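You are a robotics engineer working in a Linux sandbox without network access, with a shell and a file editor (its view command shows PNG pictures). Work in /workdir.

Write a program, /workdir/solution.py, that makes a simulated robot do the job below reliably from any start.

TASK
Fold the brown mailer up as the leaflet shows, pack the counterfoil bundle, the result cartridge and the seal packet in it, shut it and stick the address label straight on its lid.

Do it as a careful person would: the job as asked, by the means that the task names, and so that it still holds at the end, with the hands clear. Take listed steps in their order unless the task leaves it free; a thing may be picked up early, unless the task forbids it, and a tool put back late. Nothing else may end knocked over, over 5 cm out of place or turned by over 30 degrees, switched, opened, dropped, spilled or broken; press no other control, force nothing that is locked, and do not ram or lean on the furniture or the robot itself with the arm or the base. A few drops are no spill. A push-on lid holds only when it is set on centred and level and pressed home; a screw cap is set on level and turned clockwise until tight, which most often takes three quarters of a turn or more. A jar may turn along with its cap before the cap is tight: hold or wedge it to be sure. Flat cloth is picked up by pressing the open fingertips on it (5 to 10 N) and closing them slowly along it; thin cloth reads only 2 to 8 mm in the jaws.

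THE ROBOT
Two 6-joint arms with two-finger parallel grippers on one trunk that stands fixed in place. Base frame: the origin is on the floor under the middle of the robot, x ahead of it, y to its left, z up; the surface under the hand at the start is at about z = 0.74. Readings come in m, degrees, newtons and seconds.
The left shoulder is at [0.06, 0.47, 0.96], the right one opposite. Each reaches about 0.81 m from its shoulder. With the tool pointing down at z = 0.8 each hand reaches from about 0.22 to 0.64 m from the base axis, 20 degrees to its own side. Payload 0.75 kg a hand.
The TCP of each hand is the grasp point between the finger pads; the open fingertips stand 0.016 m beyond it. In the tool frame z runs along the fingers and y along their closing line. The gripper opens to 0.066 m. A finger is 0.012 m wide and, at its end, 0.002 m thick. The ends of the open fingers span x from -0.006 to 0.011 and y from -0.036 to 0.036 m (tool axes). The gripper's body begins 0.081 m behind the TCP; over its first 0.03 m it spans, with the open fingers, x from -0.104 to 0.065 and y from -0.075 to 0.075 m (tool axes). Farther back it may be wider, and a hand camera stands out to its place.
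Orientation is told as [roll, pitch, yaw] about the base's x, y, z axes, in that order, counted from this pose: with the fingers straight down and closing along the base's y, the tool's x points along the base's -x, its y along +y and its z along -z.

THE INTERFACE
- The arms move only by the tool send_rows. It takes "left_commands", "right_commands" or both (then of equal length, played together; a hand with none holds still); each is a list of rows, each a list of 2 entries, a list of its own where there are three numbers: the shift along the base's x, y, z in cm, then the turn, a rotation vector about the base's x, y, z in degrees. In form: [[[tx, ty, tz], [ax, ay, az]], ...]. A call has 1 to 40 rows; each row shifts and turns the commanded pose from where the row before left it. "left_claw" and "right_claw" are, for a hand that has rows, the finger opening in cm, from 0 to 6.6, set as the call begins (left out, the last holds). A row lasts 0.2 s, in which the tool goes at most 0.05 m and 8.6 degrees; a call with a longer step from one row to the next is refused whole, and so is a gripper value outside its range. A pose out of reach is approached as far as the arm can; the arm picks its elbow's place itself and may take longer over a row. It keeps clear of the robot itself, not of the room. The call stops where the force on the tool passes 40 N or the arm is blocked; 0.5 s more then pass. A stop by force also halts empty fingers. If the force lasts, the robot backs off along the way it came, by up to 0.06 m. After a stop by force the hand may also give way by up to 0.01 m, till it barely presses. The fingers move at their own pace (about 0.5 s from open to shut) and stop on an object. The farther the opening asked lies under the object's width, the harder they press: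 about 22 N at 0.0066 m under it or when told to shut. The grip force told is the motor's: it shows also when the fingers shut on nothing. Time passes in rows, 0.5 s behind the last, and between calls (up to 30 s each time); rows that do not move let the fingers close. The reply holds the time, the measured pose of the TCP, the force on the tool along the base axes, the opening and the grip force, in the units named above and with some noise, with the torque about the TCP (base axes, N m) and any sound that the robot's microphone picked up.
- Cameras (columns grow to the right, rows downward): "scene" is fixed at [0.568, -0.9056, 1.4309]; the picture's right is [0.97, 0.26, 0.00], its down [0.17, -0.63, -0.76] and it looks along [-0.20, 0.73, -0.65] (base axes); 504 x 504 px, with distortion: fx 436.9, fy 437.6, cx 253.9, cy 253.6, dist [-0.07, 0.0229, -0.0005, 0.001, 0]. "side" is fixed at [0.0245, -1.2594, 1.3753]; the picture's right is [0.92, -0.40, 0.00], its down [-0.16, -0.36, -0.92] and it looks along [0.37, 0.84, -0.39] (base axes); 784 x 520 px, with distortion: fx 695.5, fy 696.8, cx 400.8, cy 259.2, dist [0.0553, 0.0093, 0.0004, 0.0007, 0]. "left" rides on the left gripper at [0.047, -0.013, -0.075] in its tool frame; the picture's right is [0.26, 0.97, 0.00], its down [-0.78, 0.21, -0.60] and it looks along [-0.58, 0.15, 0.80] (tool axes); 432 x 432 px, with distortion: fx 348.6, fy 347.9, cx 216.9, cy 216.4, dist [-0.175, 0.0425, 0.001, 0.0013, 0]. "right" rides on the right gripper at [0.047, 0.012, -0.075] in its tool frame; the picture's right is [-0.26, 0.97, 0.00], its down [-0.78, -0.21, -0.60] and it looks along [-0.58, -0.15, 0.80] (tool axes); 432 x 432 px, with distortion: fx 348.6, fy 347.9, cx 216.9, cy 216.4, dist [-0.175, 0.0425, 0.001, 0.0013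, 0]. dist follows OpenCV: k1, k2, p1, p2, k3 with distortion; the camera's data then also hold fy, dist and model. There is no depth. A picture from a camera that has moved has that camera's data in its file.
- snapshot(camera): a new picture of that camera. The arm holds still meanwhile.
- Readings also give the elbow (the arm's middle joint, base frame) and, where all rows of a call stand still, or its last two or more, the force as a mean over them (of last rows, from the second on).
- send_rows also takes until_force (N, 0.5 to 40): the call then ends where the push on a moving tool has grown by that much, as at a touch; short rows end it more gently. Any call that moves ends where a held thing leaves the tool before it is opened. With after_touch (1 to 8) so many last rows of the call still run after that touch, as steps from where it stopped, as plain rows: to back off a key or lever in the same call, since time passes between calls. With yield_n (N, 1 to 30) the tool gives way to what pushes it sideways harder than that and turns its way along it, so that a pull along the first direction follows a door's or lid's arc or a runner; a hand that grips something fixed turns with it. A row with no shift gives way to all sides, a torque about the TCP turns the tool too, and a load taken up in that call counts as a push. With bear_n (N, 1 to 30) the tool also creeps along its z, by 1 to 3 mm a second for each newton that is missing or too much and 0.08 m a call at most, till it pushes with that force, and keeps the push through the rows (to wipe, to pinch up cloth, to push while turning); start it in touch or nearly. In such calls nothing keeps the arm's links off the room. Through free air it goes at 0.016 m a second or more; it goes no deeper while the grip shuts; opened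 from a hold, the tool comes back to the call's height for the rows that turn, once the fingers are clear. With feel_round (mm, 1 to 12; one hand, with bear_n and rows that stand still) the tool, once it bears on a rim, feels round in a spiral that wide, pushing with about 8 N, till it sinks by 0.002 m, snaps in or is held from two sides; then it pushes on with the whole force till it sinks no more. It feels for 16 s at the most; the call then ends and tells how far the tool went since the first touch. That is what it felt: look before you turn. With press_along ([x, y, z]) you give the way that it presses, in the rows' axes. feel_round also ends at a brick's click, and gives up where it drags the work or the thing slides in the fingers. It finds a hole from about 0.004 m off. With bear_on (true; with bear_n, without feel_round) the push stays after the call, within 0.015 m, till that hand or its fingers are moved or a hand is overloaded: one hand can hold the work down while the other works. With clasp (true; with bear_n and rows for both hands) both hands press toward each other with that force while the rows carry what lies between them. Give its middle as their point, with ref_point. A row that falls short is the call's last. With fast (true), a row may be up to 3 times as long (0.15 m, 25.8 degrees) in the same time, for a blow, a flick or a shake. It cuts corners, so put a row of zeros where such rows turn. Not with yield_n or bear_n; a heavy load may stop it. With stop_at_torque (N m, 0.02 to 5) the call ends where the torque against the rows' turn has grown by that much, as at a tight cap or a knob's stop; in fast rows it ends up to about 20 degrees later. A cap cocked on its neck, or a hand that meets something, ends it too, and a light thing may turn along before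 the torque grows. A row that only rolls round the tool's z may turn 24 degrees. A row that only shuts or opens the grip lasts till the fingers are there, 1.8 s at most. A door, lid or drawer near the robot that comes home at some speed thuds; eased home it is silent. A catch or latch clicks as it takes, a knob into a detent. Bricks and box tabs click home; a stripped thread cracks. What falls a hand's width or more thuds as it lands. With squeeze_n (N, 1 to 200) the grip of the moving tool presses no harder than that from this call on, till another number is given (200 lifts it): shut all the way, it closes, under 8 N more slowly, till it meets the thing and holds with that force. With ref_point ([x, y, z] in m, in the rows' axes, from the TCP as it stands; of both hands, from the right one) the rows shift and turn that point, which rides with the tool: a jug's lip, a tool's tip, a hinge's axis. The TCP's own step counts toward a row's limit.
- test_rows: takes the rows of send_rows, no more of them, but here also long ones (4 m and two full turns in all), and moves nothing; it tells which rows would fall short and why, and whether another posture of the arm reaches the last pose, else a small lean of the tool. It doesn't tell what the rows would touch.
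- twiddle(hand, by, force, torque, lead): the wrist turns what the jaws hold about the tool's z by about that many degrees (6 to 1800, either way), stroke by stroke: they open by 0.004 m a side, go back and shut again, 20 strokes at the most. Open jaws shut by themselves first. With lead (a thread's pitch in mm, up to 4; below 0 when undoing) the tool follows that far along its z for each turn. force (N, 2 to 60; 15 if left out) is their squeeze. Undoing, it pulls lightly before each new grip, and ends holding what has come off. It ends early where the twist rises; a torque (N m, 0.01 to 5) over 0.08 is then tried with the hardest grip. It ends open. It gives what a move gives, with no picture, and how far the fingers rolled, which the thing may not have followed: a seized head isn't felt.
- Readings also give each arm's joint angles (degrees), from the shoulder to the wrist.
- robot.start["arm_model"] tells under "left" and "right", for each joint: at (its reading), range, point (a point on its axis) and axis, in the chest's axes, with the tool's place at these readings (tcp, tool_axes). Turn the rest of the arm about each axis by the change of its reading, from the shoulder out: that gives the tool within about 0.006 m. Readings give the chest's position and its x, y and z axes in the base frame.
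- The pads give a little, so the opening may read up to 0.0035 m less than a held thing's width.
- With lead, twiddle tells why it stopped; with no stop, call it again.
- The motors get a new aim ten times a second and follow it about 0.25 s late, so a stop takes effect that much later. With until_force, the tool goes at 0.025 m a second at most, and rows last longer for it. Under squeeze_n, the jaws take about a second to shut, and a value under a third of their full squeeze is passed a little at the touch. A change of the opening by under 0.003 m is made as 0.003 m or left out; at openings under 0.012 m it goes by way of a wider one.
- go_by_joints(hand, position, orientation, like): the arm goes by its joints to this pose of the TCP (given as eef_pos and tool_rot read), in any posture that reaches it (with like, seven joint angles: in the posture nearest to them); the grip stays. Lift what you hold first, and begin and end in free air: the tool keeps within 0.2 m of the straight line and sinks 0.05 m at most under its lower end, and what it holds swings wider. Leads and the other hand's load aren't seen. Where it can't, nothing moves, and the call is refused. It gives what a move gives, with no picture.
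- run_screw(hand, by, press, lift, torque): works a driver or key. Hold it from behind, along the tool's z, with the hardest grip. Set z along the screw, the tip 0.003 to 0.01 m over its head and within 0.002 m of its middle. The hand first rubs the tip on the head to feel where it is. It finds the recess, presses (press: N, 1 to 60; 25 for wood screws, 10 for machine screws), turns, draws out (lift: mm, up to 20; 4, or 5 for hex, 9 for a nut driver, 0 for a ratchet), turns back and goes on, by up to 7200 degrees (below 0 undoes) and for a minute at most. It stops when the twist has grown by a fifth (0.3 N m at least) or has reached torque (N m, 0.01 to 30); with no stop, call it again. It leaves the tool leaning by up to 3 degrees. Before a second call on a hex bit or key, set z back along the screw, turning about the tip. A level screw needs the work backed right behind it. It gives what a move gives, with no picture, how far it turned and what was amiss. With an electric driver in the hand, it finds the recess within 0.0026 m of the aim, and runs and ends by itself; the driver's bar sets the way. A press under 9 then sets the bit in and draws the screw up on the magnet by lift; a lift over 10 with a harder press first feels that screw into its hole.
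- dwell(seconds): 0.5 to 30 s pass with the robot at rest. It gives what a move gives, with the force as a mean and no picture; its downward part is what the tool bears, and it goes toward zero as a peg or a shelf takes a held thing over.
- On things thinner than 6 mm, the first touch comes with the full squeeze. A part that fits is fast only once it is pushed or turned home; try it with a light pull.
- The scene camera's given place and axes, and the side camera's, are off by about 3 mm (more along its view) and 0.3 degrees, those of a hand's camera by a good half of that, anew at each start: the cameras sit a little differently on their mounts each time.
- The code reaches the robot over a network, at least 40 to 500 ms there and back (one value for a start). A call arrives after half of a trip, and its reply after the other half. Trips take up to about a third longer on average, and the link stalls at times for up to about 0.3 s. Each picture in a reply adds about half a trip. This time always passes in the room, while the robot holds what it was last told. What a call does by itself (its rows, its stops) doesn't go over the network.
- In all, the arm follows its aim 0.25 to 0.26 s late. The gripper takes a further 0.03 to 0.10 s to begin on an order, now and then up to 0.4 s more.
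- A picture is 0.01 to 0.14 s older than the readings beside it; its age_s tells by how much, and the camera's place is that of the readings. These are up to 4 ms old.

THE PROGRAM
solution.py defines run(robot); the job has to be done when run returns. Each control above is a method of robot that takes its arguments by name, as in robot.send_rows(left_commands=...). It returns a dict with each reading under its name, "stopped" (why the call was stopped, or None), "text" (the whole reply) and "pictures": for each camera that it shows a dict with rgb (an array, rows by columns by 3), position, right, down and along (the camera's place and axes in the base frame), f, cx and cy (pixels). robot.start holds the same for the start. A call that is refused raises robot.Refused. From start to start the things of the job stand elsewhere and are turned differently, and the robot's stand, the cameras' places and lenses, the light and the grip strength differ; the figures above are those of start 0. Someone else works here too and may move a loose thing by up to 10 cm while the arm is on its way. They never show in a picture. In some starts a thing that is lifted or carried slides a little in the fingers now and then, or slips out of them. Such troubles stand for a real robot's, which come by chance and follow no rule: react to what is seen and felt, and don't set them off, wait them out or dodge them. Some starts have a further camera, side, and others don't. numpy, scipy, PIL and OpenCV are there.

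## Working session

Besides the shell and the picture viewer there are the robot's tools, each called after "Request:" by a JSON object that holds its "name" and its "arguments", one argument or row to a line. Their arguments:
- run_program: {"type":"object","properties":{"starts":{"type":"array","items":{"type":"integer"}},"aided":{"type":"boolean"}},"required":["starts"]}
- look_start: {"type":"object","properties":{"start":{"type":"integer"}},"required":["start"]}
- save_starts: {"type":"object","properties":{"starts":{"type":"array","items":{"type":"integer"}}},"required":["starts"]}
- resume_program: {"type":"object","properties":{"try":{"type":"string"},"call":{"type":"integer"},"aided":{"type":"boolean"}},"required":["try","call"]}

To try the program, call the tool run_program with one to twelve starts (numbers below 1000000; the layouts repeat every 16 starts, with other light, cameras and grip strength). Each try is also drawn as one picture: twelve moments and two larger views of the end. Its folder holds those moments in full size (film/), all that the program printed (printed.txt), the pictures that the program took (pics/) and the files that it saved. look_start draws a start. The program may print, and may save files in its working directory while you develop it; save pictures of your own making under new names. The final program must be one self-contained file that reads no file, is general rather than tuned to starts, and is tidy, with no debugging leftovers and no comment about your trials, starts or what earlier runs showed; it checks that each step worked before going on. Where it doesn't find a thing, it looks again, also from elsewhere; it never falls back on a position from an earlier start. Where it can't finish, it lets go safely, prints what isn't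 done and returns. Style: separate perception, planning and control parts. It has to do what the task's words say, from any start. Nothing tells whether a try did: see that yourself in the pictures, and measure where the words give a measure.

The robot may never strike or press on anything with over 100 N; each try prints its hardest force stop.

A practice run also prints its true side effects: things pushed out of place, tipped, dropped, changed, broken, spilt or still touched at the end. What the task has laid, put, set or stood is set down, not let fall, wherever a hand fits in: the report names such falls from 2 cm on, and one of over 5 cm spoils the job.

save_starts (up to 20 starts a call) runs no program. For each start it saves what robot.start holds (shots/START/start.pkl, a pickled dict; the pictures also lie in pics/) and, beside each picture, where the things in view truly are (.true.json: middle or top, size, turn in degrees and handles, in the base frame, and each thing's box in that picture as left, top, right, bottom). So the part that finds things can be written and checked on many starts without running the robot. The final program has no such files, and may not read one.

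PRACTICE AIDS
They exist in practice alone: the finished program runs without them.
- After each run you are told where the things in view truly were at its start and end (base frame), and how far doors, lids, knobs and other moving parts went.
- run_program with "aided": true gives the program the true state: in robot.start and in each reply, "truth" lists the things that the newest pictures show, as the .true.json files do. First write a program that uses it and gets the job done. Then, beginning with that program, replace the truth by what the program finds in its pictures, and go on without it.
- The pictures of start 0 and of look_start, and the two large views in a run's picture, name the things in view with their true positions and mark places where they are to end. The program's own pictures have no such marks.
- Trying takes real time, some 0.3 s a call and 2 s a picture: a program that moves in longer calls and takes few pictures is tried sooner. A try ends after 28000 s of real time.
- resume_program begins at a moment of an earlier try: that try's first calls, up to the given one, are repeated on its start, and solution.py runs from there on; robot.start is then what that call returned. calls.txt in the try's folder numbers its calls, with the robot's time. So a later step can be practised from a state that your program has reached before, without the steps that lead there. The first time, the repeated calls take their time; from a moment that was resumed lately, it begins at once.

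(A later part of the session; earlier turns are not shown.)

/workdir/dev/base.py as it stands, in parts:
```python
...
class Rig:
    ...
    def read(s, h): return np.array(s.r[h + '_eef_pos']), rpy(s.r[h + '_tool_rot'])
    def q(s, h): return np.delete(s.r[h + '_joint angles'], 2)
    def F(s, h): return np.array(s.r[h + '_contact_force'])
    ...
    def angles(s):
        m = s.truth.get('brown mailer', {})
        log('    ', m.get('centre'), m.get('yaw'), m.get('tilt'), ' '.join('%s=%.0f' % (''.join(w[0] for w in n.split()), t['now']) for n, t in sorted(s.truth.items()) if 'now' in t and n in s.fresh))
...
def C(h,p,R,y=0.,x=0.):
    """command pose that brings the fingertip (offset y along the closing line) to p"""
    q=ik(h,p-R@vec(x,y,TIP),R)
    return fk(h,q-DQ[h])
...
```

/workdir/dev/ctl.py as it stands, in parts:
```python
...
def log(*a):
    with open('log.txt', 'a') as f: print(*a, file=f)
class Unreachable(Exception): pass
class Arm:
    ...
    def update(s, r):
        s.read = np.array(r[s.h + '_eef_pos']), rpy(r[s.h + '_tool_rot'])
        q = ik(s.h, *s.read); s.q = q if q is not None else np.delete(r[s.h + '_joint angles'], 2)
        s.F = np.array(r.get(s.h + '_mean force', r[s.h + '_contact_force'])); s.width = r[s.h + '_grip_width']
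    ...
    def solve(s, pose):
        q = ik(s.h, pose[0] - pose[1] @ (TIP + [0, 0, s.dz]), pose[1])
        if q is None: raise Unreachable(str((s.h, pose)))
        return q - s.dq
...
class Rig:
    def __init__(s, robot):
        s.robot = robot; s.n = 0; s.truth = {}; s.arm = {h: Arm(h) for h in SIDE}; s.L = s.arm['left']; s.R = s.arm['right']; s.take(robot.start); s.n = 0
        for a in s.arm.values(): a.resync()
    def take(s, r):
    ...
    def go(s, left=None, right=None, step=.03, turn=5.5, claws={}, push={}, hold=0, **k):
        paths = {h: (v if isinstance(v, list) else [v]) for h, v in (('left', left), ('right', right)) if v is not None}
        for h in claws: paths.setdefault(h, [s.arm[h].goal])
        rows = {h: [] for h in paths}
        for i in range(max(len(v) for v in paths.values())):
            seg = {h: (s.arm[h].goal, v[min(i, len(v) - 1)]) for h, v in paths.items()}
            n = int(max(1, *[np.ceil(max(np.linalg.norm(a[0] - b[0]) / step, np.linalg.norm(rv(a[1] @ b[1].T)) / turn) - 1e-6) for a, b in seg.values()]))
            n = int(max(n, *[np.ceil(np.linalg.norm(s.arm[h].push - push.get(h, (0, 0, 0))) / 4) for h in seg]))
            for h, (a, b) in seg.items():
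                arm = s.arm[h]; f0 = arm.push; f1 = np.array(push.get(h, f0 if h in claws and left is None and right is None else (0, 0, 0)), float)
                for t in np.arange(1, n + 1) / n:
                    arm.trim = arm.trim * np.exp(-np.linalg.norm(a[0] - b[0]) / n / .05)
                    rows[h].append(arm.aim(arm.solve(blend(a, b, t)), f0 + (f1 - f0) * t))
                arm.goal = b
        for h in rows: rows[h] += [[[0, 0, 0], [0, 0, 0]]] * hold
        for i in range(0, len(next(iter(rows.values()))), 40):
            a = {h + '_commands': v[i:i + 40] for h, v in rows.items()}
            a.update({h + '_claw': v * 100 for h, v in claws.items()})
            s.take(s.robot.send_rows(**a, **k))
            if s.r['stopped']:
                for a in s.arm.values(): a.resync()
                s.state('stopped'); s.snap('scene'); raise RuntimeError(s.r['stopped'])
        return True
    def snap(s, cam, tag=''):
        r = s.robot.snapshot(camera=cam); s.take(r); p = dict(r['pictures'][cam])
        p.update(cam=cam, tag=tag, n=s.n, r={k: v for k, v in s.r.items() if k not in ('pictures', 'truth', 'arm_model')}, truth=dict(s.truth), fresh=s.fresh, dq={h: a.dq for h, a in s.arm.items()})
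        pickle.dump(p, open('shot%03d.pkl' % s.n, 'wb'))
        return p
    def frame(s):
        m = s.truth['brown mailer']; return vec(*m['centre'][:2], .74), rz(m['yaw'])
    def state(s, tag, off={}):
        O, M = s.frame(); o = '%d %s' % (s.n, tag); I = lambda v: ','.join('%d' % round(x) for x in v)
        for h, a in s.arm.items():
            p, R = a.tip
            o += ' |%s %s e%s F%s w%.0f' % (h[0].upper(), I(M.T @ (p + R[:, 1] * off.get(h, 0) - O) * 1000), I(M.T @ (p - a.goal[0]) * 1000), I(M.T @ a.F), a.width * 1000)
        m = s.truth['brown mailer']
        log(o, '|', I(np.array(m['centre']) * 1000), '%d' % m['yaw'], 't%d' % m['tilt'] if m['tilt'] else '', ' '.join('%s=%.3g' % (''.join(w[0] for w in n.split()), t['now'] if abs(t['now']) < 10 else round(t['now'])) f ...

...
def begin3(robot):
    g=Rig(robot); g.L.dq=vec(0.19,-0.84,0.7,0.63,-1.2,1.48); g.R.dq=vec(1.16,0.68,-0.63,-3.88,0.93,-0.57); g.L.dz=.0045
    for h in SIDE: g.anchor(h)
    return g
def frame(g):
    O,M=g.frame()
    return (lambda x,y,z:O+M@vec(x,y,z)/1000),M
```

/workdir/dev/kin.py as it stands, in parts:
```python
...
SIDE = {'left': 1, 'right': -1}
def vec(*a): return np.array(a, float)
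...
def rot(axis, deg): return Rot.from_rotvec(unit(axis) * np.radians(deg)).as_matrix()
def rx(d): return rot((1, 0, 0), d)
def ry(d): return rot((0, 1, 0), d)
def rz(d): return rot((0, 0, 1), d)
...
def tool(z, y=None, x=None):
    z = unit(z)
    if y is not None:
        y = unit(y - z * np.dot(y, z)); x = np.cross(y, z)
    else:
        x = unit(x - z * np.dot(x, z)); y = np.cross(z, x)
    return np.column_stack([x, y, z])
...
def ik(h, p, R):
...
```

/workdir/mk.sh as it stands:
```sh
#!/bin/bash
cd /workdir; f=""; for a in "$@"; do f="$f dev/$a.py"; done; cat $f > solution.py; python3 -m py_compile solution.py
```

View /workdir/tmp/a.png

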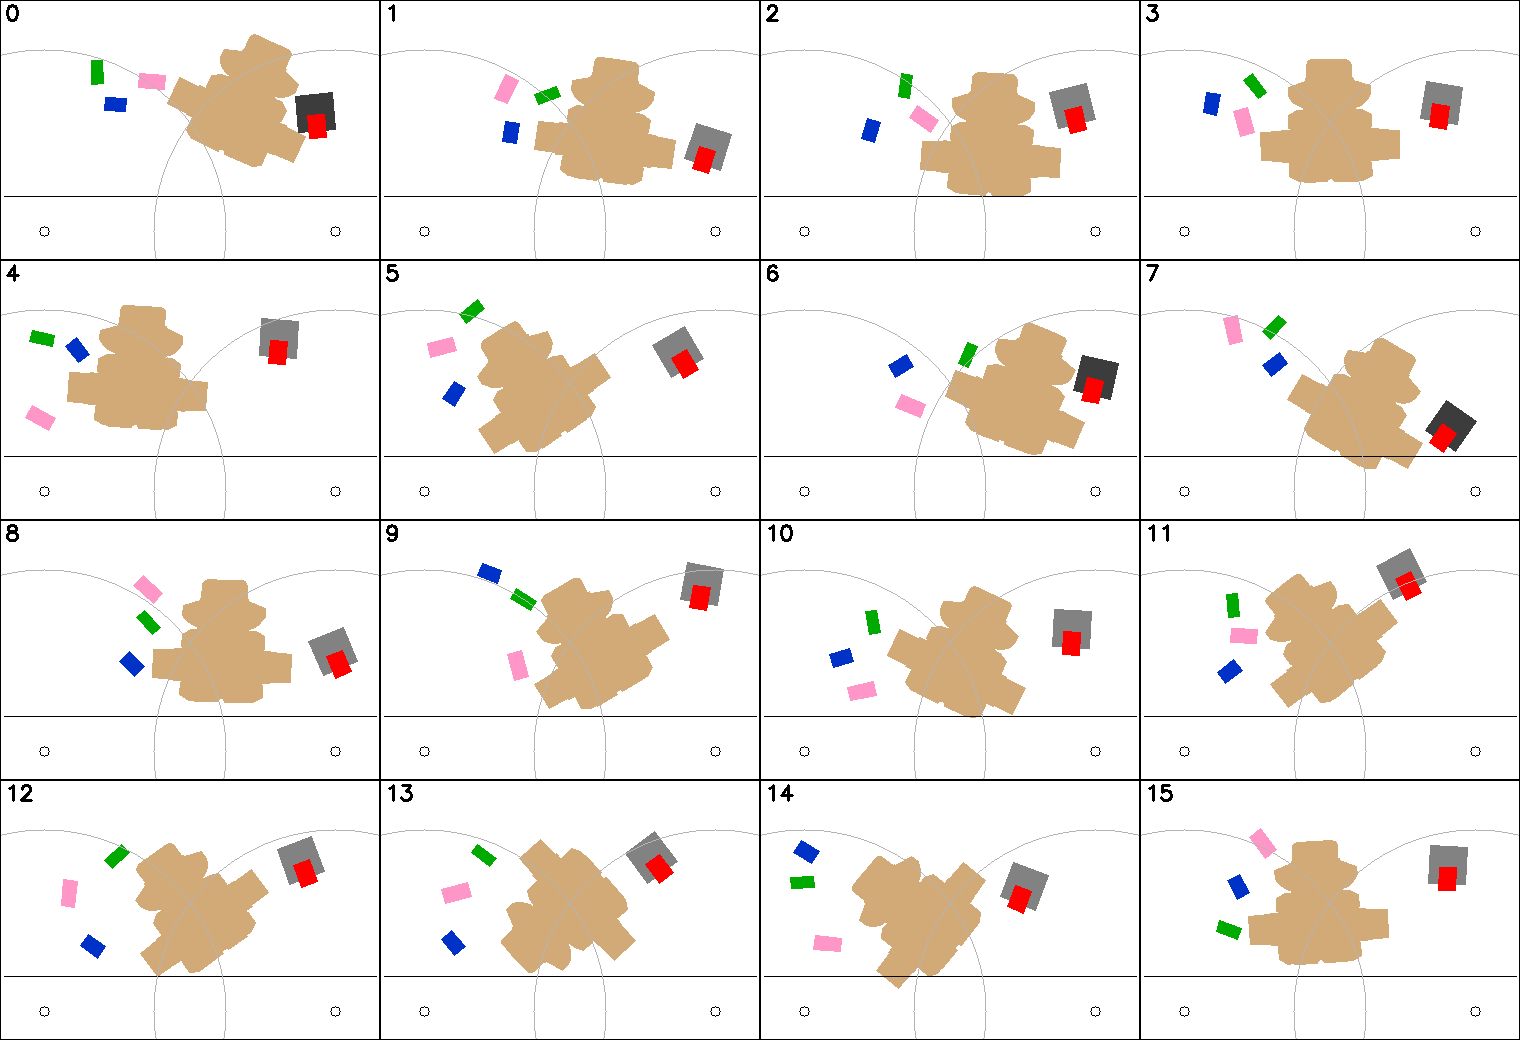

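```bash
cd /workdir && cat > dev/box.py <<'E'
def mirrored(half): return half + [(-x, y) for x, y in half[::-1]]
CARD = {
    'base': (None, (0, 0), (0, 1), mirrored([(88, 51.5), (88, -51.5)])),
    'front': ('base', (0, -51.5), (0, -1), mirrored([(85, -51.5), (85, -116.5), (11, -116.5), (8, -109), (3, -106)])),
    'back': ('base', (0, 51.5), (0, 1), mirrored([(85, 116.5), (85, 51.5)])),
    'lid': ('back', (0, 116.5), (0, 1), mirrored([(77, 216.3), (77, 116.5)])),
    'tuck': ('lid', (0, 216.3), (0, 1), mirrored([(55, 277), (64, 274.5), (70.5, 268), (73, 259), (73, 216.3)])),
}
for k, sx in (('R', 1), ('L', -1)):
    for name, parent, x, outline in (
            ('fear', 'front', 85, [(85, -54), (129, -54), (133, -58), (133, -98), (106, -114), (85, -114)]),
            ('bear', 'back', 85, [(85, 114), (106, 114), (133, 98), (133, 58), (129, 54), (85, 54)]),
            ('wing', 'lid', 77, [(77, 209.8), (133, 190), (133, 162), (126, 150), (117, 139), (105, 129.5), (92, 123), (77, 119.5)]),
            ('outer', 'base', 88, [(88, 51.5), (153, 51.5), (153, -51.5), (88, -51.5)]),
            ('top', 'outer' + k, 153, [(153, 48), (160, 48), (160, -48), (153, -48)]),
            ('inner', 'top' + k, 160, [(160, 48), (223.5, 46), (223.5, -46), (160, -48)])):
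        CARD[name + k] = (parent, (sx * x, 0), (sx, 0), [(sx * a, b) for a, b in outline[::sx]])
def panel_frames(angles):
    out = {}
    for name, (parent, at, way, _) in CARD.items():
        R, t = out[parent] if parent else (np.eye(3), vec(0, 0, 1.5))
        H = rot((way[1], -way[0], 0), angles.get(name, 0)); at = vec(*at, 0)
        out[name] = R @ H, t + R @ (at - H @ at)
    return out
E
cat > dev/coll.py <<'E'
exec(open('/workdir/dev/kin.py').read()); exec(open('/workdir/dev/box.py').read())
def cs(a): return np.cos(np.radians(a)),np.sin(np.radians(a))
def frustum(z0,x0,y0,z1,x1,y1,ds=3):
    P=[]
    for t in np.linspace(0,1,int(abs(z1-z0)/ds)+2):
        x=np.array(x0)*(1-t)+np.array(x1)*t; y=np.array(y0)*(1-t)+np.array(y1)*t
        X,Y=np.meshgrid(np.linspace(*x,int(abs(x[1]-x[0])/ds)+2),np.linspace(*y,int(abs(y[1]-y[0])/ds)+2)); m=np.ones(X.shape,bool)
        if 0<t<1: m[1:-1,1:-1]=0
        P.append(np.c_[X[m],Y[m],X[m]*0+z0+(z1-z0)*t])
    return np.vstack(P)
def block(x,y,z): return frustum(z[0],x,y,z[1],x,y,4)
FING=np.vstack([frustum(16,(-1,9),(0,2.5),-42,(-26,28),(0,26)),block((-26,28),(0,26),(-42,-62))])
BODY={'rail':block((-15,20),(-75,75),(-62,-95)),'plate':block((-30,35),(-50,50),(-81,-95)),'cam':block((42,67),(-25,25),(-63,-87)),'dummy':block((-110,-72),(-23,23),(-92,-138)),'motor':block((-72,25),(-25,25),(-95,-135)),'wrist':block((-35,35),(-35,35),(-135,-230))}
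def parts(w):
    d=dict(BODY); d['f+']=FING+[0,w/2,0]; d['f-']=FING*[1,-1,1]-[0,w/2,0]; return d
def polydist(Q,poly):
    poly=np.array(poly,float); a=poly; b=np.roll(poly,-1,0); e=b-a; d=Q[:,None,:2]-a
    t=np.clip((d*e).sum(2)/(e*e).sum(1),0,1); dist=np.linalg.norm(d-t[...,None]*e,axis=2).min(1)
    with np.errstate(all='ignore'): ins=(((a[:,1]>Q[:,1:2])!=(b[:,1]>Q[:,1:2]))&(Q[:,:1]<a[:,0]+e[:,0]*(Q[:,1:2]-a[:,1])/e[:,1])).sum(1)%2==1
    return np.hypot(np.where(ins,0,dist),Q[:,2])-1.5
def cloud(p,R,w,skip=0): return {k:(v[v[:,2]<=16-skip]-[4,0,16])@R.T+p for k,v in parts(w).items()}
def clear(p,R,w,ang,skip=12,lim=8):
    """p: tip centre (mm, mailer frame). returns near misses"""
    Fr=panel_frames(ang); out=[]
    for k,P in cloud(p,R,w,skip).items():
        if P[:,2].min()<lim: out.append((P[:,2].min(),k,'table'))
        for n,(A,t) in Fr.items():
            Q=(P-t)@A; Q=Q[abs(Q[:,2])<lim+1.5]
            if len(Q):
                d=polydist(Q,CARD[n][3]).min()
                if d<lim: out.append((d,k,n))
    return sorted(out)
def show(c): return ' '.join('%s/%s:%.0f'%(k,n,d) for d,k,n in c)
MM=rz(-90); OO=vec(.365,0,.74)
def joints(h,p,R):
    R=MM@R; q=ik(h,OO+MM@p/1000-R@vec(.004,0,.016),R)
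    return None if q is None else q.round()
from scipy.spatial import cKDTree
def apart(a,b): return cKDTree(np.vstack(list(cloud(*a).values()))).query(np.vstack(list(cloud(*b).values())))[0].min()
E
cat > dev/steps.py <<'E'
SX={'right':1,'left':-1}; OTHER={'right':'left','left':'right'}
def along_y(h,t,r=0): return rx(-r)@ry(SX[h]*t)@tool(vec(0,0,-1),x=vec(SX[h],0,0))
def along_x(h,t,r=0,cam=-1): return rx(-r)@ry(SX[h]*t)@tool(vec(0,0,-1),x=vec(0,cam,0))
class Work:
    def __init__(s,g): s.g=g; s.sync()
    def sync(s): s.O,s.M=s.g.frame()
    def at(s,p,R,side=None,w=66):
        p=vec(*p)
        if side is not None: p=p-R[:,1]*np.sign(R[:,1]@side)*w/2
        return s.O+s.M@p/1000,s.M@R
    def go(s,h,path,push=(0,0,0),claw=None,**k):
        s.g.go(**{h:path},push={h:s.M@vec(*push)},claws={} if claw is None else {h:claw/1000},**k)
    def drag(s,dy):
        g=s.g; B=lambda y,z:{h:s.at((100*SX[h],y,z),along_x(h,22)) for h in SIDE}; P={h:(0,0,-5) for h in SIDE}
        g.go(**B(0,50),claws={'left':0,'right':0}); g.go(**B(0,12),step=.015); g.go(**B(0,3),step=.004,push=P)
        g.go(**B(dy,3),push=P,step=.008); g.go(**B(dy,90)); s.sync()
    def press(s,h,x,y,R,f=10):
        s.go(h,s.at((x,y,70),R),claw=0); s.go(h,s.at((x,y,12),R),step=.015); s.go(h,s.at((x,y,3),R),step=.003,push=(0,0,-f))
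    def up(s,h,d=(0,0,80)):
        p,R=s.g.arm[h].goal; s.go(h,(p+s.M@vec(*d)/1000,R))
E
cat > dev/e9.py <<'E'
def run(robot):
    g=begin3(robot); k=Work(g); k.drag(35); st=g.state
    k.press('right',50,20,along_x('right',45))
    h='left'; R=along_y(h,35,-10); F=lambda x,y,z,R=R:k.at((x,y,z),R,(0,-1,0))
    X=-60
    k.go(h,F(X,-123,30),claw=66); k.go(h,F(X,-122,3),step=.006,push=(0,0,-2)); g.snap('scene'); g.snap('left'); st('down')
    k.go(h,F(X,-116.5,3),step=.003,push=(0,6,-2)); st('in')
    def arc(a,d=0): return F(X,-51.5-65*cs(a)[0],3+65*cs(a)[1]-d)
    k.go(h,[arc(a) for a in (5,12,20,30)],step=.008,push=(0,3,0)); st('30')
    k.go(h,[F(X,-125,30),F(X,-123,4)],step=.01); st('off')
    k.go(h,[arc(a,8) for a in (12,20,35,50,65,80)],step=.015); st('80')
    def tip(a,u=52): return F(X,-51.5-u*cs(a)[0]-1.5*cs(a)[1],4+u*cs(a)[1]-1.5*cs(a)[0])
    k.go(h,[tip(a) for a in (90,105)],step=.015); st('105')
    k.go(h,[tip(80),F(X,-115,35)],step=.015); st('off')
    k.up('right'); k.press('right',146,0,along_x('right',45))
    for n in (0,1,2):
        k.go(h,[arc(55,12),tip(80)]+[tip(a) for a in range(90,176,14)],step=.015); st('174')
        if n==1: g.take(robot.dwell(seconds=10))
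        if n==2: k.go(h,tip(178),push=(0,0,-8)); st('pressed'); g.snap('scene')
        k.go(h,[tip(a) for a in range(160,70,-20)]+[F(X,-105,45)],step=.02); st('off')
    k.go(h,F(X,-105,100))
    k.up('right'); k.press('right',50,20,along_x('right',35))
    R=along_y(h,50,0); C=lambda x,y,z:k.at((x,y,z),R)
    k.go(h,C(-125,-20,90),claw=0); k.go(h,C(-120,-30,14)); g.snap('scene'); k.go(h,C(-120,-55,14),step=.006); st('ear back'); k.go(h,C(-120,-62,14),step=.006); st('ear back'); k.go(h,[C(-120,-30,14),C(-120,-30,110),C(-40,-30,110)]); st('off')
    R=along_y(h,20,15)
    k.go(h,C(-40,-30,52))
    for a1 in (60,30,3):
        k.go(h,[C(-40,-51.5-52*cs(a)[0]+4*cs(a)[1],2+52*cs(a)[1]+3*cs(a)[0]) for a in np.linspace(90,a1,6)],step=.015); st('unfold')
        k.go(h,[C(-40,-51.5-52*cs(a)[0]+4*cs(a)[1],2+52*cs(a)[1]+3*cs(a)[0]) for a in np.linspace(a1,110,6)],step=.02); st('off')
E
./mk.sh kin ctl steps e9
```

```text
(no output)
```

Request:
{"name": "run_program", "arguments": {
  "starts": [3],
  "aided": true
}}

```text
start 3: the program ran to its end; ended at 91 s after 51 calls; force stops 0; side effects: returns box is still touched; picture: runs/017_start3/film.png
truly, at the start (base frame, m): brown mailer middle [0.337, -0.001, 0.741], turned -89.0 degrees; counterfoil bundle middle [0.413, 0.277, 0.748], turned 15.0 degrees; brown mailer inside top [0.341, -0.001, 0.743], turned -89.0 degrees; result cartridge middle [0.472, 0.382, 0.748], turned -10.0 degrees; seal packet middle [0.528, 0.241, 0.748], turned 38.0 degrees; address label middle [0.43, -0.353, 0.815], turned -99.0 degrees; brown mailer left inner wall middle [0.334, 0.191, 0.741], turned to -0.0 degrees (shut 90.0, open 0.0); brown mailer right front ear middle [0.255, -0.11, 0.741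], turned to -0.0 degrees (shut 90.0, open 0.0); brown mailer front wall middle [0.253, -0.002, 0.741], turned to -0.0 degrees (shut 90.0, open 0.0); brown mailer right outer wall middle [0.338, -0.122, 0.741], turned to -0.0 degrees (shut 90.0, open 0.0); brown mailer left wall top middle [0.335, 0.156, 0.741], turned to -0.0 degrees (shut 90.0, open 0.0); brown mailer right wall top middle [0.338, -0.158, 0.741], turned to -0.0 degrees (shut 90.0, open 0.0); brown mailer right inner wall middle [0.339, -0.193, 0.741], turned to -0.0 degrees (shut 90.0, open 0.0); brown mailer right back ear middle [0.42, -0.108, 0.741], turned to 0.0 degrees (shut 90.0, open 0.0); brown mailer left outer wall middle [0.335, 0.12, 0.741], turned to -0.0 degrees (shut 90.0, open 0.0); brown mailer left back ear middle [0.418, 0.107, 0.741], turned to 0.0 degrees (shut 90.0, open 0.0)
truly, at the end (base frame, m): brown mailer middle [0.366, 0.0, 0.741], turned -89.0 degrees; counterfoil bundle middle [0.413, 0.277, 0.748], turned 15.0 degrees; brown mailer inside top [0.37, 0.0, 0.743], turned -89.0 degrees; result cartridge middle [0.472, 0.382, 0.748], turned -10.0 degrees; seal packet middle [0.528, 0.241, 0.748], turned 38.0 degrees; address label middle [0.43, -0.353, 0.815], turned -99.0 degrees; brown mailer right outer wall middle [0.367, -0.121, 0.742], turned to 0.0 degrees (shut 90.0, open 0.0); brown mailer right back ear middle [0.45, -0.107, 0.742], turned to 0.0 degrees (shut 90.0, open 0.0); brown mailer back wall middle [0.45, 0.001, 0.741], turned to 0.0 degrees (shut 90.0, open 0.0); brown mailer front wall middle [0.282, -0.001, 0.742], turned to 1.2 degrees (shut 90.0, open 0.0); brown mailer left outer wall middle [0.365, 0.121, 0.742], turned to 0.0 degrees (shut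 90.0, open 0.0); brown mailer right wall top middle [0.368, -0.157, 0.742], turned to 0.3 degrees (shut 90.0, open 0.0); brown mailer left front ear middle [0.282, 0.106, 0.742], turned to 0.0 degrees (shut 90.0, open 0.0); brown mailer right front ear middle [0.285, -0.109, 0.742], turned to 0.0 degrees (shut 90.0, open 0.0); brown mailer left wall top middle [0.365, 0.157, 0.742], turned to 0.0 degrees (shut 90.0, open 0.0); brown mailer right inner wall middle [0.368, -0.192, 0.742], turned to -0.0 degrees (shut 90.0, open 0.0)
truly, parts that move: brown mailer left inner wall turns from 90 (shut) to 0 (open) degrees: -0 at the start, -0 to -0 on the way, -0 at the end; brown mailer right front ear turns from 90 (shut) to 0 (open) degrees: -0 at the start, -0 to -0 on the way, 0 at the end; brown mailer front wall turns from 90 (shut) to 0 (open) degrees: -0 at the start, -0 to 1.3 on the way, 1.2 at the end; brown mailer right outer wall turns from 90 (shut) to 0 (open) degrees: -0 at the start, -0 to -0 on the way, 0 at the end; brown mailer left wall top turns from 90 (shut) to 0 (open) degrees: -0 at the start, -0 to -0 on the way, 0 at the end; brown mailer right wall top turns from 90 (shut) to 0 (open) degrees: -0 at the start, -0 to 0.3 on the way, 0.3 at the end; brown mailer right inner wall turns from 90 (shut) to 0 (open) degrees: -0 at the start, -0 to -0 on the way, -0 at the end; brown mailer right back ear turns from 90 (shut) to 0 (open) degrees: 0 at the start, 0 to 0 on the way, 0 at the end
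```

```bash
cd /workdir && ./lg | sed 's/|R[^|]*//'
```

```text
14 down |L -62,-91,7 e-2,-1,-2 F-3,-3,3 w66 | 366,0,741 -89  
15 in |L -62,-82,7 e-2,2,-2 F-5,-5,5 w66 | 366,0,741 -89  
16 30 |L -61,-72,41 e-2,5,0 F1,1,-4 w66 | 367,1,741 -89  fw=1.3
17 off |L -59,-91,11 e0,1,1 F-2,-2,3 w66 | 367,1,741 -89  fw=1.3
18 80 |L -60,-32,64 e-1,-1,-1 F-4,-3,2 w66 | 367,1,741 -89  fw=1.3
19 105 |L -60,-8,59 e-1,0,-1 F-4,-3,2 w66 | 367,1,741 -89  fw=1.3
20 off |L -59,-83,40 e0,0,-1 F5,3,-4 w66 | 367,1,741 -89  fw=1.3
25 174 |L -61,32,16 e0,-1,-1 F-3,-3,3 w66 | 366,-1,742 -89  
26 off |L -62,-72,50 e-1,0,-1 F4,4,-3 w66 | 366,-1,742 -89  fw=1.2
27 174 |L -62,32,16 e-1,0,0 F-3,-3,3 w66 | 366,-1,742 -89  
29 off |L -62,-72,49 e-1,0,-2 F4,3,-4 w66 | 366,-1,742 -89  fw=1.2
30 174 |L -62,32,16 e-1,-1,-1 F-3,-3,3 w66 | 366,-1,742 -89  
31 pressed |L -62,33,10 e-1,0,-3 F-3,-2,11 w66 | 366,-1,741 -89  
33 off |L -63,-73,49 e-2,-1,-1 F4,3,-5 w66 | 366,-1,742 -89  fw=1.2 rwt=0.3
42 ear back |L -122,-55,12 e-1,0,-2 F2,3,-6 w0 | 366,-1,741 -89  fw=1.2 rwt=0.3
43 ear back |L -123,-62,12 e-2,0,-2 F2,4,-6 w0 | 366,-1,741 -89  fw=1.2 rwt=0.3
44 off |L -43,-32,109 e-2,-2,-1 F-3,-3,2 w0 | 366,-1,741 -89  fw=1.2 rwt=0.3
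46 unfold |L -41,-73,48 e-1,1,-1 F5,4,-3 w0 | 366,0,741 -89  fw=1.2 rwt=0.3
47 off |L -42,-29,48 e-2,1,-1 F-5,-5,2 w0 | 366,0,741 -89  fw=1.2 rwt=0.3
48 unfold |L -40,-94,31 e0,0,0 F0,1,2 w0 | 366,0,741 -89  fw=1.2 rwt=0.3
49 off |L -42,-30,50 e-2,0,0 F-5,-5,1 w0 | 366,0,741 -89  fw=1.2 rwt=0.3
50 unfold |L -41,-103,8 e-1,0,0 F1,1,2 w0 | 366,0,741 -89  fw=1.2 rwt=0.3
51 off |L -42,-30,49 e-2,0,-1 F-5,-4,2 w0 | 366,0,741 -89  fw=1.2 rwt=0.3
```

```bash
cd /workdir && cat > dev/e10.py <<'E'
def run(robot):
    g=begin3(robot); k=Work(g); k.drag(35); st=g.state
    k.press('right',60,20,along_x('right',45))
    h='left'; X=-60
    for t,r in ((0,10),(-10,10),(10,10),(20,10),(35,10),(35,20),(0,20)):
        R=along_y(h,t,-r); F=lambda x,y,z,R=R:k.at((x,y,z),R,(0,-1,0))
        def rd():
            O,M=g.frame(); p,A=g.L.tip; p=M.T@(p+A[:,1]*.033*np.sign(-R[1,1])-O)*1000; f=M.T@g.L.F
            return '[y%.1f z%.1f h%.1f F%d,%d]'%(p[1],p[2],65*cs(g.truth['front wall']['now'])[1],f[1],f[2])
        k.sync()
        k.go(h,F(X,-123,30),claw=66); k.go(h,F(X,-122,0),step=.006,push=(0,0,-1)); o=rd()
        if t==0: g.snap('scene'); g.snap('left')
        k.go(h,F(X,-116.5,0),step=.003,push=(0,6,-2)); o+=rd()
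        def arc(a,d=0): return F(X,-51.5-65*cs(a)[0],1+65*cs(a)[1]-d)
        for a in (4,8):
            k.go(h,arc(a),step=.003,push=(0,3,0)); o+=rd()
        log(t,r,o)
        k.go(h,[F(X,-125,10),F(X,-110,20),F(X,-110,2),F(X,-110,20)],step=.01)
    k.go(h,F(X,-123,30),claw=66); k.go(h,F(X,-122,0),step=.006,push=(0,0,-1)); k.go(h,F(X,-116.5,0),step=.003,push=(0,6,-2)); o=rd()
    for a in (5,10,15,20,30,40,50):
        k.go(h,arc(a),step=.006,push=(0,3,0)); o+=rd()
    log(o)
E
./mk.sh kin ctl steps e10
```

```text
(no output)
```

Request:
{"name": "run_program", "arguments": {
  "starts": [3],
  "aided": true
}}

```text
start 3: the program ran to its end; ended at 84 s after 66 calls; force stops 0; side effects: returns box is still touched; picture: runs/018_start3/film.png
truly, at the start (base frame, m): brown mailer middle [0.337, -0.001, 0.741], turned -89.0 degrees; counterfoil bundle middle [0.413, 0.277, 0.748], turned 15.0 degrees; brown mailer inside top [0.341, -0.001, 0.743], turned -89.0 degrees; result cartridge middle [0.472, 0.382, 0.748], turned -10.0 degrees; seal packet middle [0.528, 0.241, 0.748], turned 38.0 degrees; address label middle [0.43, -0.353, 0.815], turned -99.0 degrees; brown mailer left inner wall middle [0.334, 0.191, 0.741], turned to -0.0 degrees (shut 90.0, open 0.0); brown mailer right front ear middle [0.255, -0.11, 0.741], turned to -0.0 degrees (shut 90.0, open 0.0); brown mailer front wall middle [0.253, -0.002, 0.741], turned to -0.0 degrees (shut 90.0, open 0.0); brown mailer right outer wall middle [0.338, -0.122, 0.741], turned to -0.0 degrees (shut 90.0, open 0.0); brown mailer left wall top middle [0.335, 0.156, 0.741], turned to -0.0 degrees (shut 90.0, open 0.0); brown mailer right wall top middle [0.338,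 -0.158, 0.741], turned to -0.0 degrees (shut 90.0, open 0.0); brown mailer right inner wall middle [0.339, -0.193, 0.741], turned to -0.0 degrees (shut 90.0, open 0.0); brown mailer right back ear middle [0.42, -0.108, 0.741], turned to 0.0 degrees (shut 90.0, open 0.0); brown mailer left outer wall middle [0.335, 0.12, 0.741], turned to -0.0 degrees (shut 90.0, open 0.0); brown mailer left back ear middle [0.418, 0.107, 0.741], turned to 0.0 degrees (shut 90.0, open 0.0)
truly, at the end (base frame, m): brown mailer middle [0.37, 0.002, 0.741], turned -91.0 degrees; counterfoil bundle middle [0.413, 0.277, 0.748], turned 15.0 degrees; brown mailer inside top [0.374, 0.002, 0.743], turned -91.0 degrees; result cartridge middle [0.472, 0.382, 0.748], turned -10.0 degrees; seal packet middle [0.528, 0.241, 0.748], turned 38.0 degrees; address label middle [0.43, -0.353, 0.815], turned -99.0 degrees; brown mailer right outer wall middle [0.369, -0.119, 0.742], turned to 0.0 degrees (shut 90.0, open 0.0); brown mailer right back ear middle [0.452, -0.106, 0.742], turned to 0.0 degrees (shut 90.0, open 0.0); brown mailer right wall top middle [0.369, -0.154, 0.742], turned to 0.1 degrees (shut 90.0, open 0.0); brown mailer back wall middle [0.455, 0.001, 0.741], turned to 0.0 degrees (shut 90.0, open 0.0); brown mailer left front ear middle [0.289, 0.111, 0.742], turned to 0.0 degrees (shut 90.0, open 0.0); brown mailer right front ear middle [0.287, -0.104, 0.742], turned to 0.0 degrees (shut 90.0, open 0.0); brown mailer front wall middle [0.287, 0.003, 0.742], turned to 0.3 degrees (shut 90.0, open 0.0); brown mailer right inner wall middle [0.368, -0.189, 0.742], turned to -0.0 degrees (shut 90.0, open 0.0); brown mailer left outer wall middle [0.372, 0.123, 0.741], turned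 to -0.0 degrees (shut 90.0, open 0.0); brown mailer right lid wing middle [0.535, -0.1, 0.742], turned to 0.0 degrees (shut 90.0, open 0.0)
truly, parts that move: brown mailer left inner wall turns from 90 (shut) to 0 (open) degrees: -0 at the start, -0 to -0 on the way, 0 at the end; brown mailer right front ear turns from 90 (shut) to 0 (open) degrees: -0 at the start, -0 to -0 on the way, 0 at the end; brown mailer front wall turns from 90 (shut) to 0 (open) degrees: -0 at the start, -0 to 6.2 on the way, 0.3 at the end; brown mailer right outer wall turns from 90 (shut) to 0 (open) degrees: -0 at the start, -0 to -0 on the way, 0 at the end; brown mailer left wall top turns from 90 (shut) to 0 (open) degrees: -0 at the start, -0 to -0 on the way, 0 at the end; brown mailer right wall top turns from 90 (shut) to 0 (open) degrees: -0 at the start, -0 to 0.1 on the way, 0.1 at the end; brown mailer right inner wall turns from 90 (shut) to 0 (open) degrees: -0 at the start, -0 to -0 on the way, -0 at the end; brown mailer right back ear turns from 90 (shut) to 0 (open) degrees: 0 at the start, 0 to 0 on the way, 0 at the end
```

```bash
cd /workdir && ./lg | sed 's/|R[^|]*//'
```

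```text
0 10 [y-123.0 z-1.7 h0.0 F0,1][y-113.5 z-1.1 h-0.0 F-5,3][y-114.0 z5.5 h1.5 F0,-3][y-112.2 z12.5 h1.5 F0,-4]
-10 10 [y-122.4 z-0.9 h1.5 F0,2][y-113.4 z-1.1 h1.0 F-4,1][y-112.5 z8.2 h1.2 F0,-3][y-111.8 z10.8 h1.2 F0,-4]
10 10 [y-122.3 z-0.9 h1.2 F0,3][y-115.0 z-1.1 h0.5 F-4,1][y-114.9 z5.9 h1.1 F1,-3][y-112.6 z11.9 h1.1 F1,-4]
20 10 [y-124.2 z-1.9 h1.1 F-1,3][y-114.1 z-1.4 h0.2 F-5,3][y-114.3 z2.7 h4.6 F0,-6][y-113.2 z10.4 h0.8 F0,-4]
35 10 [y-121.9 z-1.6 h0.8 F-1,2][y-115.1 z-1.4 h0.8 F-4,3][y-115.8 z2.6 h4.6 F0,-6][y-115.9 z6.4 h7.0 F0,-6]
   !! 43 ['left hand out of reach, approached as far as the arm can: row 2 (row 2: joint 6 at its end (1 is at the shoulder); short by 0.005 m and 3.0 degrees)']
   !! 44 ['left hand out of reach, approached as far as the arm can: row 4 (row 4: joint 6 at its end (1 is at the shoulder); short by 0.008 m and 1.0 degrees)']
35 20 [y-118.7 z15.9 h0.3 F-1,2][y-105.3 z17.3 h0.3 F-1,3][y-105.9 z21.5 h0.3 F1,-4][y-106.1 z26.1 h0.3 F1,-4]
   !! 49 ["left hand out of reach, approached as far as the arm can: row 1 (row 1: the arm can't take that pose from this posture; short by 0.004 m and 1.0 degrees)"]
0 20 [y-103.1 z15.3 h0.3 F-2,2][y-88.6 z17.3 h0.3 F-2,2][y-89.7 z25.4 h0.3 F1,-3][y-90.1 z29.7 h0.3 F1,-1]
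[y-88.7 z17.0 h0.3 F-2,2][y-89.6 z26.5 h0.3 F1,-3][y-90.1 z31.7 h0.3 F1,-2][y-89.4 z37.6 h0.3 F1,-2][y-86.9 z42.6 h0.3 F0,-2][y-82.5 z54.0 h0.3 F0,-2][y-76.7 z63.4 h0.3 F0,-3][y-69.2 z71.8 h0.3 F0,-3]
```

```bash
cd /workdir
python3 - <<'E'
s=open('dev/ctl.py').read()
s=s.replace("if q is None: raise Unreachable(str((s.h, pose)))","if q is None or abs(q[5]) > 172 or q[4] < 8: raise Unreachable(str((s.h, pose, q)))")
s=s.replace("""            o += ' |%s %s e%s F%s w%.0f' % (h[0].upper(), I(M.T @ (p + R[:, 1] * off.get(h, 0) - O) * 1000)""","""            if h not in s.moved: continue
            o += ' |%s %s e%s F%s w%.0f' % (h[0].upper(), I(M.T @ (p + R[:, 1] * off.get(h, s.off) - O) * 1000)""")
s=s.replace("        rows = {h: [] for h in paths}\n","        rows = {h: [] for h in paths}; s.moved = list(paths)\n")
s=s.replace("s.robot = robot; s.n = 0;","s.robot = robot; s.off = 0; s.moved = []; s.seen = {}; s.n = 0;")
s=s[:s.index("        log(o, '|', I(np.array(m['centre'])")]+"""        now = {''.join(w[0] for w in n.split()): round(t['now']) for n, t in sorted(s.truth.items()) if 'now' in t and n in s.fresh}
        now.update(box=I(np.array(m['centre']) * 1000) + ',%d' % m['yaw'], tilt=m['tilt'])
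        log(o, '|', ' '.join('%s=%s' % kv for kv in now.items() if s.seen.get(kv[0], 0) != kv[1])); s.seen.update(now)
"""+s[s.index("\ndef cs(a)"):]
open('dev/ctl.py','w').write(s)
E
cat > dev/steps.py <<'E'
SX={'right':1,'left':-1}; OTHER={'right':'left','left':'right'}
def along_y(h,t,r=0): return rx(-r)@ry(SX[h]*t)@tool(vec(0,0,-1),x=vec(-SX[h],0,0))
def along_x(h,t,r=0,cam=1): return rx(-r)@ry(SX[h]*t)@tool(vec(0,0,-1),x=vec(0,cam,0))
Z=vec(0,0,1)
class Work:
    def __init__(s,g): s.g=g; s.sync(); s.st=g.state
    def sync(s): s.O,s.M=s.g.frame()
    def at(s,p,R,side=None,w=66):
        p=vec(*p); s.g.off=0
        if side is not None: s.g.off=np.sign(R[:,1]@side)*w/2000; p=p-R[:,1]*s.g.off*1000
        return s.O+s.M@p/1000,s.M@R
    def err(s,h): a=s.g.arm[h]; return s.M.T@(a.tip[0]-a.goal[0])*1000
    def go(s,h,path,push=(0,0,0),claw=None,**k):
        s.g.go(**{h:path},push={h:s.M@vec(*push)},claws={} if claw is None else {h:claw/1000},**k)
    def drag(s,dy):
        g=s.g; B=lambda y,z:{h:s.at((100*SX[h],y,z),along_x(h,22)) for h in SIDE}; P={h:(0,0,-5) for h in SIDE}
        g.go(**B(0,50),claws={'left':0,'right':0},turn=8); g.go(**B(0,12),step=.015); g.go(**B(0,3),step=.004,push=P)
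        g.go(**B(dy,3),push=P,step=.008); g.go(**B(dy,90)); s.sync()
    def press(s,h,x,y,R,f=12):
        s.go(h,s.at((x,y,90),R),claw=0); s.go(h,s.at((x,y,12),R),step=.015); s.go(h,s.at((x,y,3),R),step=.003,push=(0,0,-f))
    def up(s,h,d=(0,0,90)):
        p,R=s.g.arm[h].goal; s.go(h,(p+s.M@vec(*d)/1000,R))
    def loosen(s,h,hinge,way,L,R,top=28):
        F=lambda r,z:s.at(hinge+way*r+Z*z,R,way)
        s.go(h,[F(L+8,90),F(L+8,12)],claw=66); s.go(h,F(L+7,-1),step=.005,push=(0,0,-2)); s.st('down')
        s.go(h,F(L-3,-1),step=.003,push=-6*way-2*Z); s.st('in')
        e=s.err(h); r=L-3+e@way; z=-1+e[2]
        s.go(h,[F(r*cs(a)[0],z+L*cs(a)[1]) for a in np.linspace(0,top,6)[1:]],step=.02,push=-6*way); s.st('lift')
        s.go(h,F(L+10,L*cs(top)[1])); s.st('off')
    def overfold(s,h,hinge,way,L,R,top,lean):
        F=lambda r,z:s.at(hinge+way*r+Z*z,R,way)
        def tip(a):
            c,n=cs(a); d=np.interp(a,(10,90),(7,12)); b=cs(max(a,90-lean)); return F(L*c+1.5*n-d*b[0],max(1,1.5+L*n-1.5*c-d*b[1]))
        s.go(h,[F(L+10,12),F(L+8,1)],step=.01)
        s.go(h,[tip(a) for a in (8,16,28,40,55,70,85)],step=.01); s.st('85')
        s.go(h,[tip(a) for a in np.linspace(97,top,8)],step=.012); s.st('top')
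        s.go(h,[tip(a) for a in np.linspace(top-15,65,6)],step=.02); s.up(h,way*10+Z*50); s.st('rest')
    def front_wall(s,h):
        a=(h,vec(45*SX[h],-51.5,0),vec(0,-1,0),65,along_y(h,15,-12))
        s.loosen(*a); s.overfold(*a,176,12)
    def back_ear(s,h):
        a=(h,vec(85*SX[h],76,0),vec(SX[h],0,0),48)
        s.loosen(*a,along_x(h,12)); s.overfold(*a,along_x(h,25),176,25)
    def front_ear(s,h):
        def tip(e,z=12,back=0):
            c,n=cs(e); R=along_y(h,np.interp(e,(0,70),(15,30)),np.interp(e,(30,130),(-12,3)))
            return s.at((SX[h]*(85+35*c+1.5*n+np.interp(e,(0,40),(0,5))),-51.5+35*n-1.5*c-np.interp(e,(0,90),(8,0))-back,z),R,(0,1,0),50)
        s.go(h,[tip(0,90,8),tip(0,12,8)],claw=50,step=.02); s.st('by ear')
        for a,b in ((0,45),(60,90),(105,135),(150,175)):
            s.go(h,[tip(e) for e in np.linspace(a,b,3)],step=.012); s.st('ear %d'%b)
        s.g.snap('scene')
        s.go(h,[tip(e) for e in np.linspace(160,65,6)],step=.02); s.up(h,(10*SX[h],0,80)); s.st('rest')
E
cat > dev/e11.py <<'E'
def run(robot):
    g=begin3(robot); k=Work(g); k.drag(35); st=g.state
    k.press('right',55,32,along_x('right',40)); g.snap('scene')
    k.front_wall('left'); k.sync(); k.front_ear('left'); k.sync(); k.back_ear('left'); g.snap('scene')
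    k.up('right'); k.press('left',-55,25,along_x('left',35)); k.sync()
    k.front_ear('right'); k.sync(); k.back_ear('right'); g.snap('scene')
E
./mk.sh kin ctl steps e11
```

```text
(no output)
```

Request:
{"name": "run_program", "arguments": {
  "starts": [3],
  "aided": true
}}

```text
start 3: the program crashed; ended at 2 s after 2 calls; force stops 0; side effects: none; picture: runs/019_start3/film.png
truly, at the start (base frame, m): brown mailer middle [0.337, -0.001, 0.741], turned -89.0 degrees; counterfoil bundle middle [0.413, 0.277, 0.748], turned 15.0 degrees; brown mailer inside top [0.341, -0.001, 0.743], turned -89.0 degrees; result cartridge middle [0.472, 0.382, 0.748], turned -10.0 degrees; seal packet middle [0.528, 0.241, 0.748], turned 38.0 degrees; address label middle [0.43, -0.353, 0.815], turned -99.0 degrees; brown mailer left inner wall middle [0.334, 0.191, 0.741], turned to -0.0 degrees (shut 90.0, open 0.0); brown mailer right front ear middle [0.255, -0.11, 0.741], turned to -0.0 degrees (shut 90.0, open 0.0); brown mailer front wall middle [0.253, -0.002, 0.741], turned to -0.0 degrees (shut 90.0, open 0.0); brown mailer right outer wall middle [0.338, -0.122, 0.741], turned to -0.0 degrees (shut 90.0, open 0.0); brown mailer left wall top middle [0.335, 0.156, 0.741], turned to -0.0 degrees (shut 90.0, open 0.0); brown mailer right wall top middle [0.338, -0.158, 0.741], turned to -0.0 degrees (shut 90.0, open 0.0); brown mailer right inner wall middle [0.339, -0.193, 0.741], turned to -0.0 degrees (shut 90.0, open 0.0); brown mailer right back ear middle [0.42, -0.108, 0.741], turned to 0.0 degrees (shut 90.0, open 0.0); brown mailer left outer wall middle [0.335, 0.12, 0.741], turned to -0.0 degrees (shut 90.0, open 0.0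); brown mailer left back ear middle [0.418, 0.107, 0.741], turned to 0.0 degrees (shut 90.0, open 0.0)
truly, at the end (base frame, m): brown mailer middle [0.337, -0.001, 0.741], turned -89.0 degrees; counterfoil bundle middle [0.413, 0.277, 0.748], turned 15.0 degrees; brown mailer inside top [0.341, -0.001, 0.743], turned -89.0 degrees; result cartridge middle [0.472, 0.382, 0.748], turned -10.0 degrees; seal packet middle [0.528, 0.241, 0.748], turned 38.0 degrees; address label middle [0.43, -0.353, 0.815], turned -99.0 degrees; brown mailer left inner wall middle [0.334, 0.191, 0.741], turned to -0.0 degrees (shut 90.0, open 0.0); brown mailer right front ear middle [0.255, -0.11, 0.741], turned to -0.0 degrees (shut 90.0, open 0.0); brown mailer front wall middle [0.253, -0.002, 0.741], turned to -0.0 degrees (shut 90.0, open 0.0); brown mailer right outer wall middle [0.338, -0.122, 0.741], turned to -0.0 degrees (shut 90.0, open 0.0); brown mailer left wall top middle [0.335, 0.156, 0.741], turned to -0.0 degrees (shut 90.0, open 0.0); brown mailer right wall top middle [0.338, -0.158, 0.741], turned to -0.0 degrees (shut 90.0, open 0.0); brown mailer right inner wall middle [0.339, -0.193, 0.741], turned to -0.0 degrees (shut 90.0, open 0.0); brown mailer left outer wall middle [0.335, 0.12, 0.741], turned to -0.0 degrees (shut 90.0, open 0.0); brown mailer right back ear middle [0.42, -0.108, 0.741], turned to 0.0 degrees (shut 90.0, open 0.0); brown mailer left back ear middle [0.418, 0.107, 0.741], turned to 0.0 degrees (shut 90.0, open 0.0)
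truly, parts that move: brown mailer left inner wall turns from 90 (shut) to 0 (open) degrees: -0 at the start, -0 to -0 on the way, -0 at the end; brown mailer right front ear turns from 90 (shut) to 0 (open) degrees: -0 at the start, -0 to -0 on the way, -0 at the end; brown mailer front wall turns from 90 (shut) to 0 (open) degrees: -0 at the start, -0 to -0 on the way, -0 at the end; brown mailer right outer wall turns from 90 (shut) to 0 (open) degrees: -0 at the start, -0 to -0 on the way, -0 at the end; brown mailer left wall top turns from 90 (shut) to 0 (open) degrees: -0 at the start, -0 to -0 on the way, -0 at the end; brown mailer right wall top turns from 90 (shut) to 0 (open) degrees: -0 at the start, -0 to -0 on the way, -0 at the end; brown mailer right inner wall turns from 90 (shut) to 0 (open) degrees: -0 at the start, -0 to -0 on the way, -0 at the end; brown mailer right back ear turns from 90 (shut) to 0 (open) degrees: 0 at the start, 0 to 0 on the way, 0 at the end
Traceback (most recent call last):
  File "solution.py", line 209, in run
    g=begin3(robot); k=Work(g); k.drag(35); st=g.state
                                ~~~~~~^^^^
  File "solution.py", line 172, in drag
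    g.go(**B(0,50),claws={'left':0,'right':0},turn=8); g.go(**B(0,12),step=.015); g.go(**B(0,3),step=.004,push=P)
    ~~~~^^^^^^^^^^^^^^^^^^^^^^^^^^^^^^^^^^^^^^^^^^^^^
  File "solution.py", line 119, in go
    rows[h].append(arm.aim(arm.solve(blend(a, b, t)), f0 + (f1 - f0) * t))
                           ~~~~~~~~~^^^^^^^^^^^^^^^^
  File "solution.py", line 74, in solve
    if q is None or abs(q[5]) > 172 or q[4] < 8: raise Unreachable(str((s.h, pose, q)))
                                                 ^^^^^^^^^^^^^^^^^^^^^^^^^^^^^^^^^^^^^^
<run_path>.Unreachable: ('left', (array([0.3423, 0.1254, 0.8206]), array([[ 0.9241, -0.3763, -0.0673],
       [-0.3742, -0.8545, -0.3604],
       [ 0.0781,  0.3582, -0.9304]])), array([ 41.9472,  21.3285, 108.628 ,  27.9225,  41.9469, 179.4225]))
```

```bash
cd /workdir && ./lg
```

```text
cat: /workdir/runs/019_start3/log.txt: No such file or directory
```

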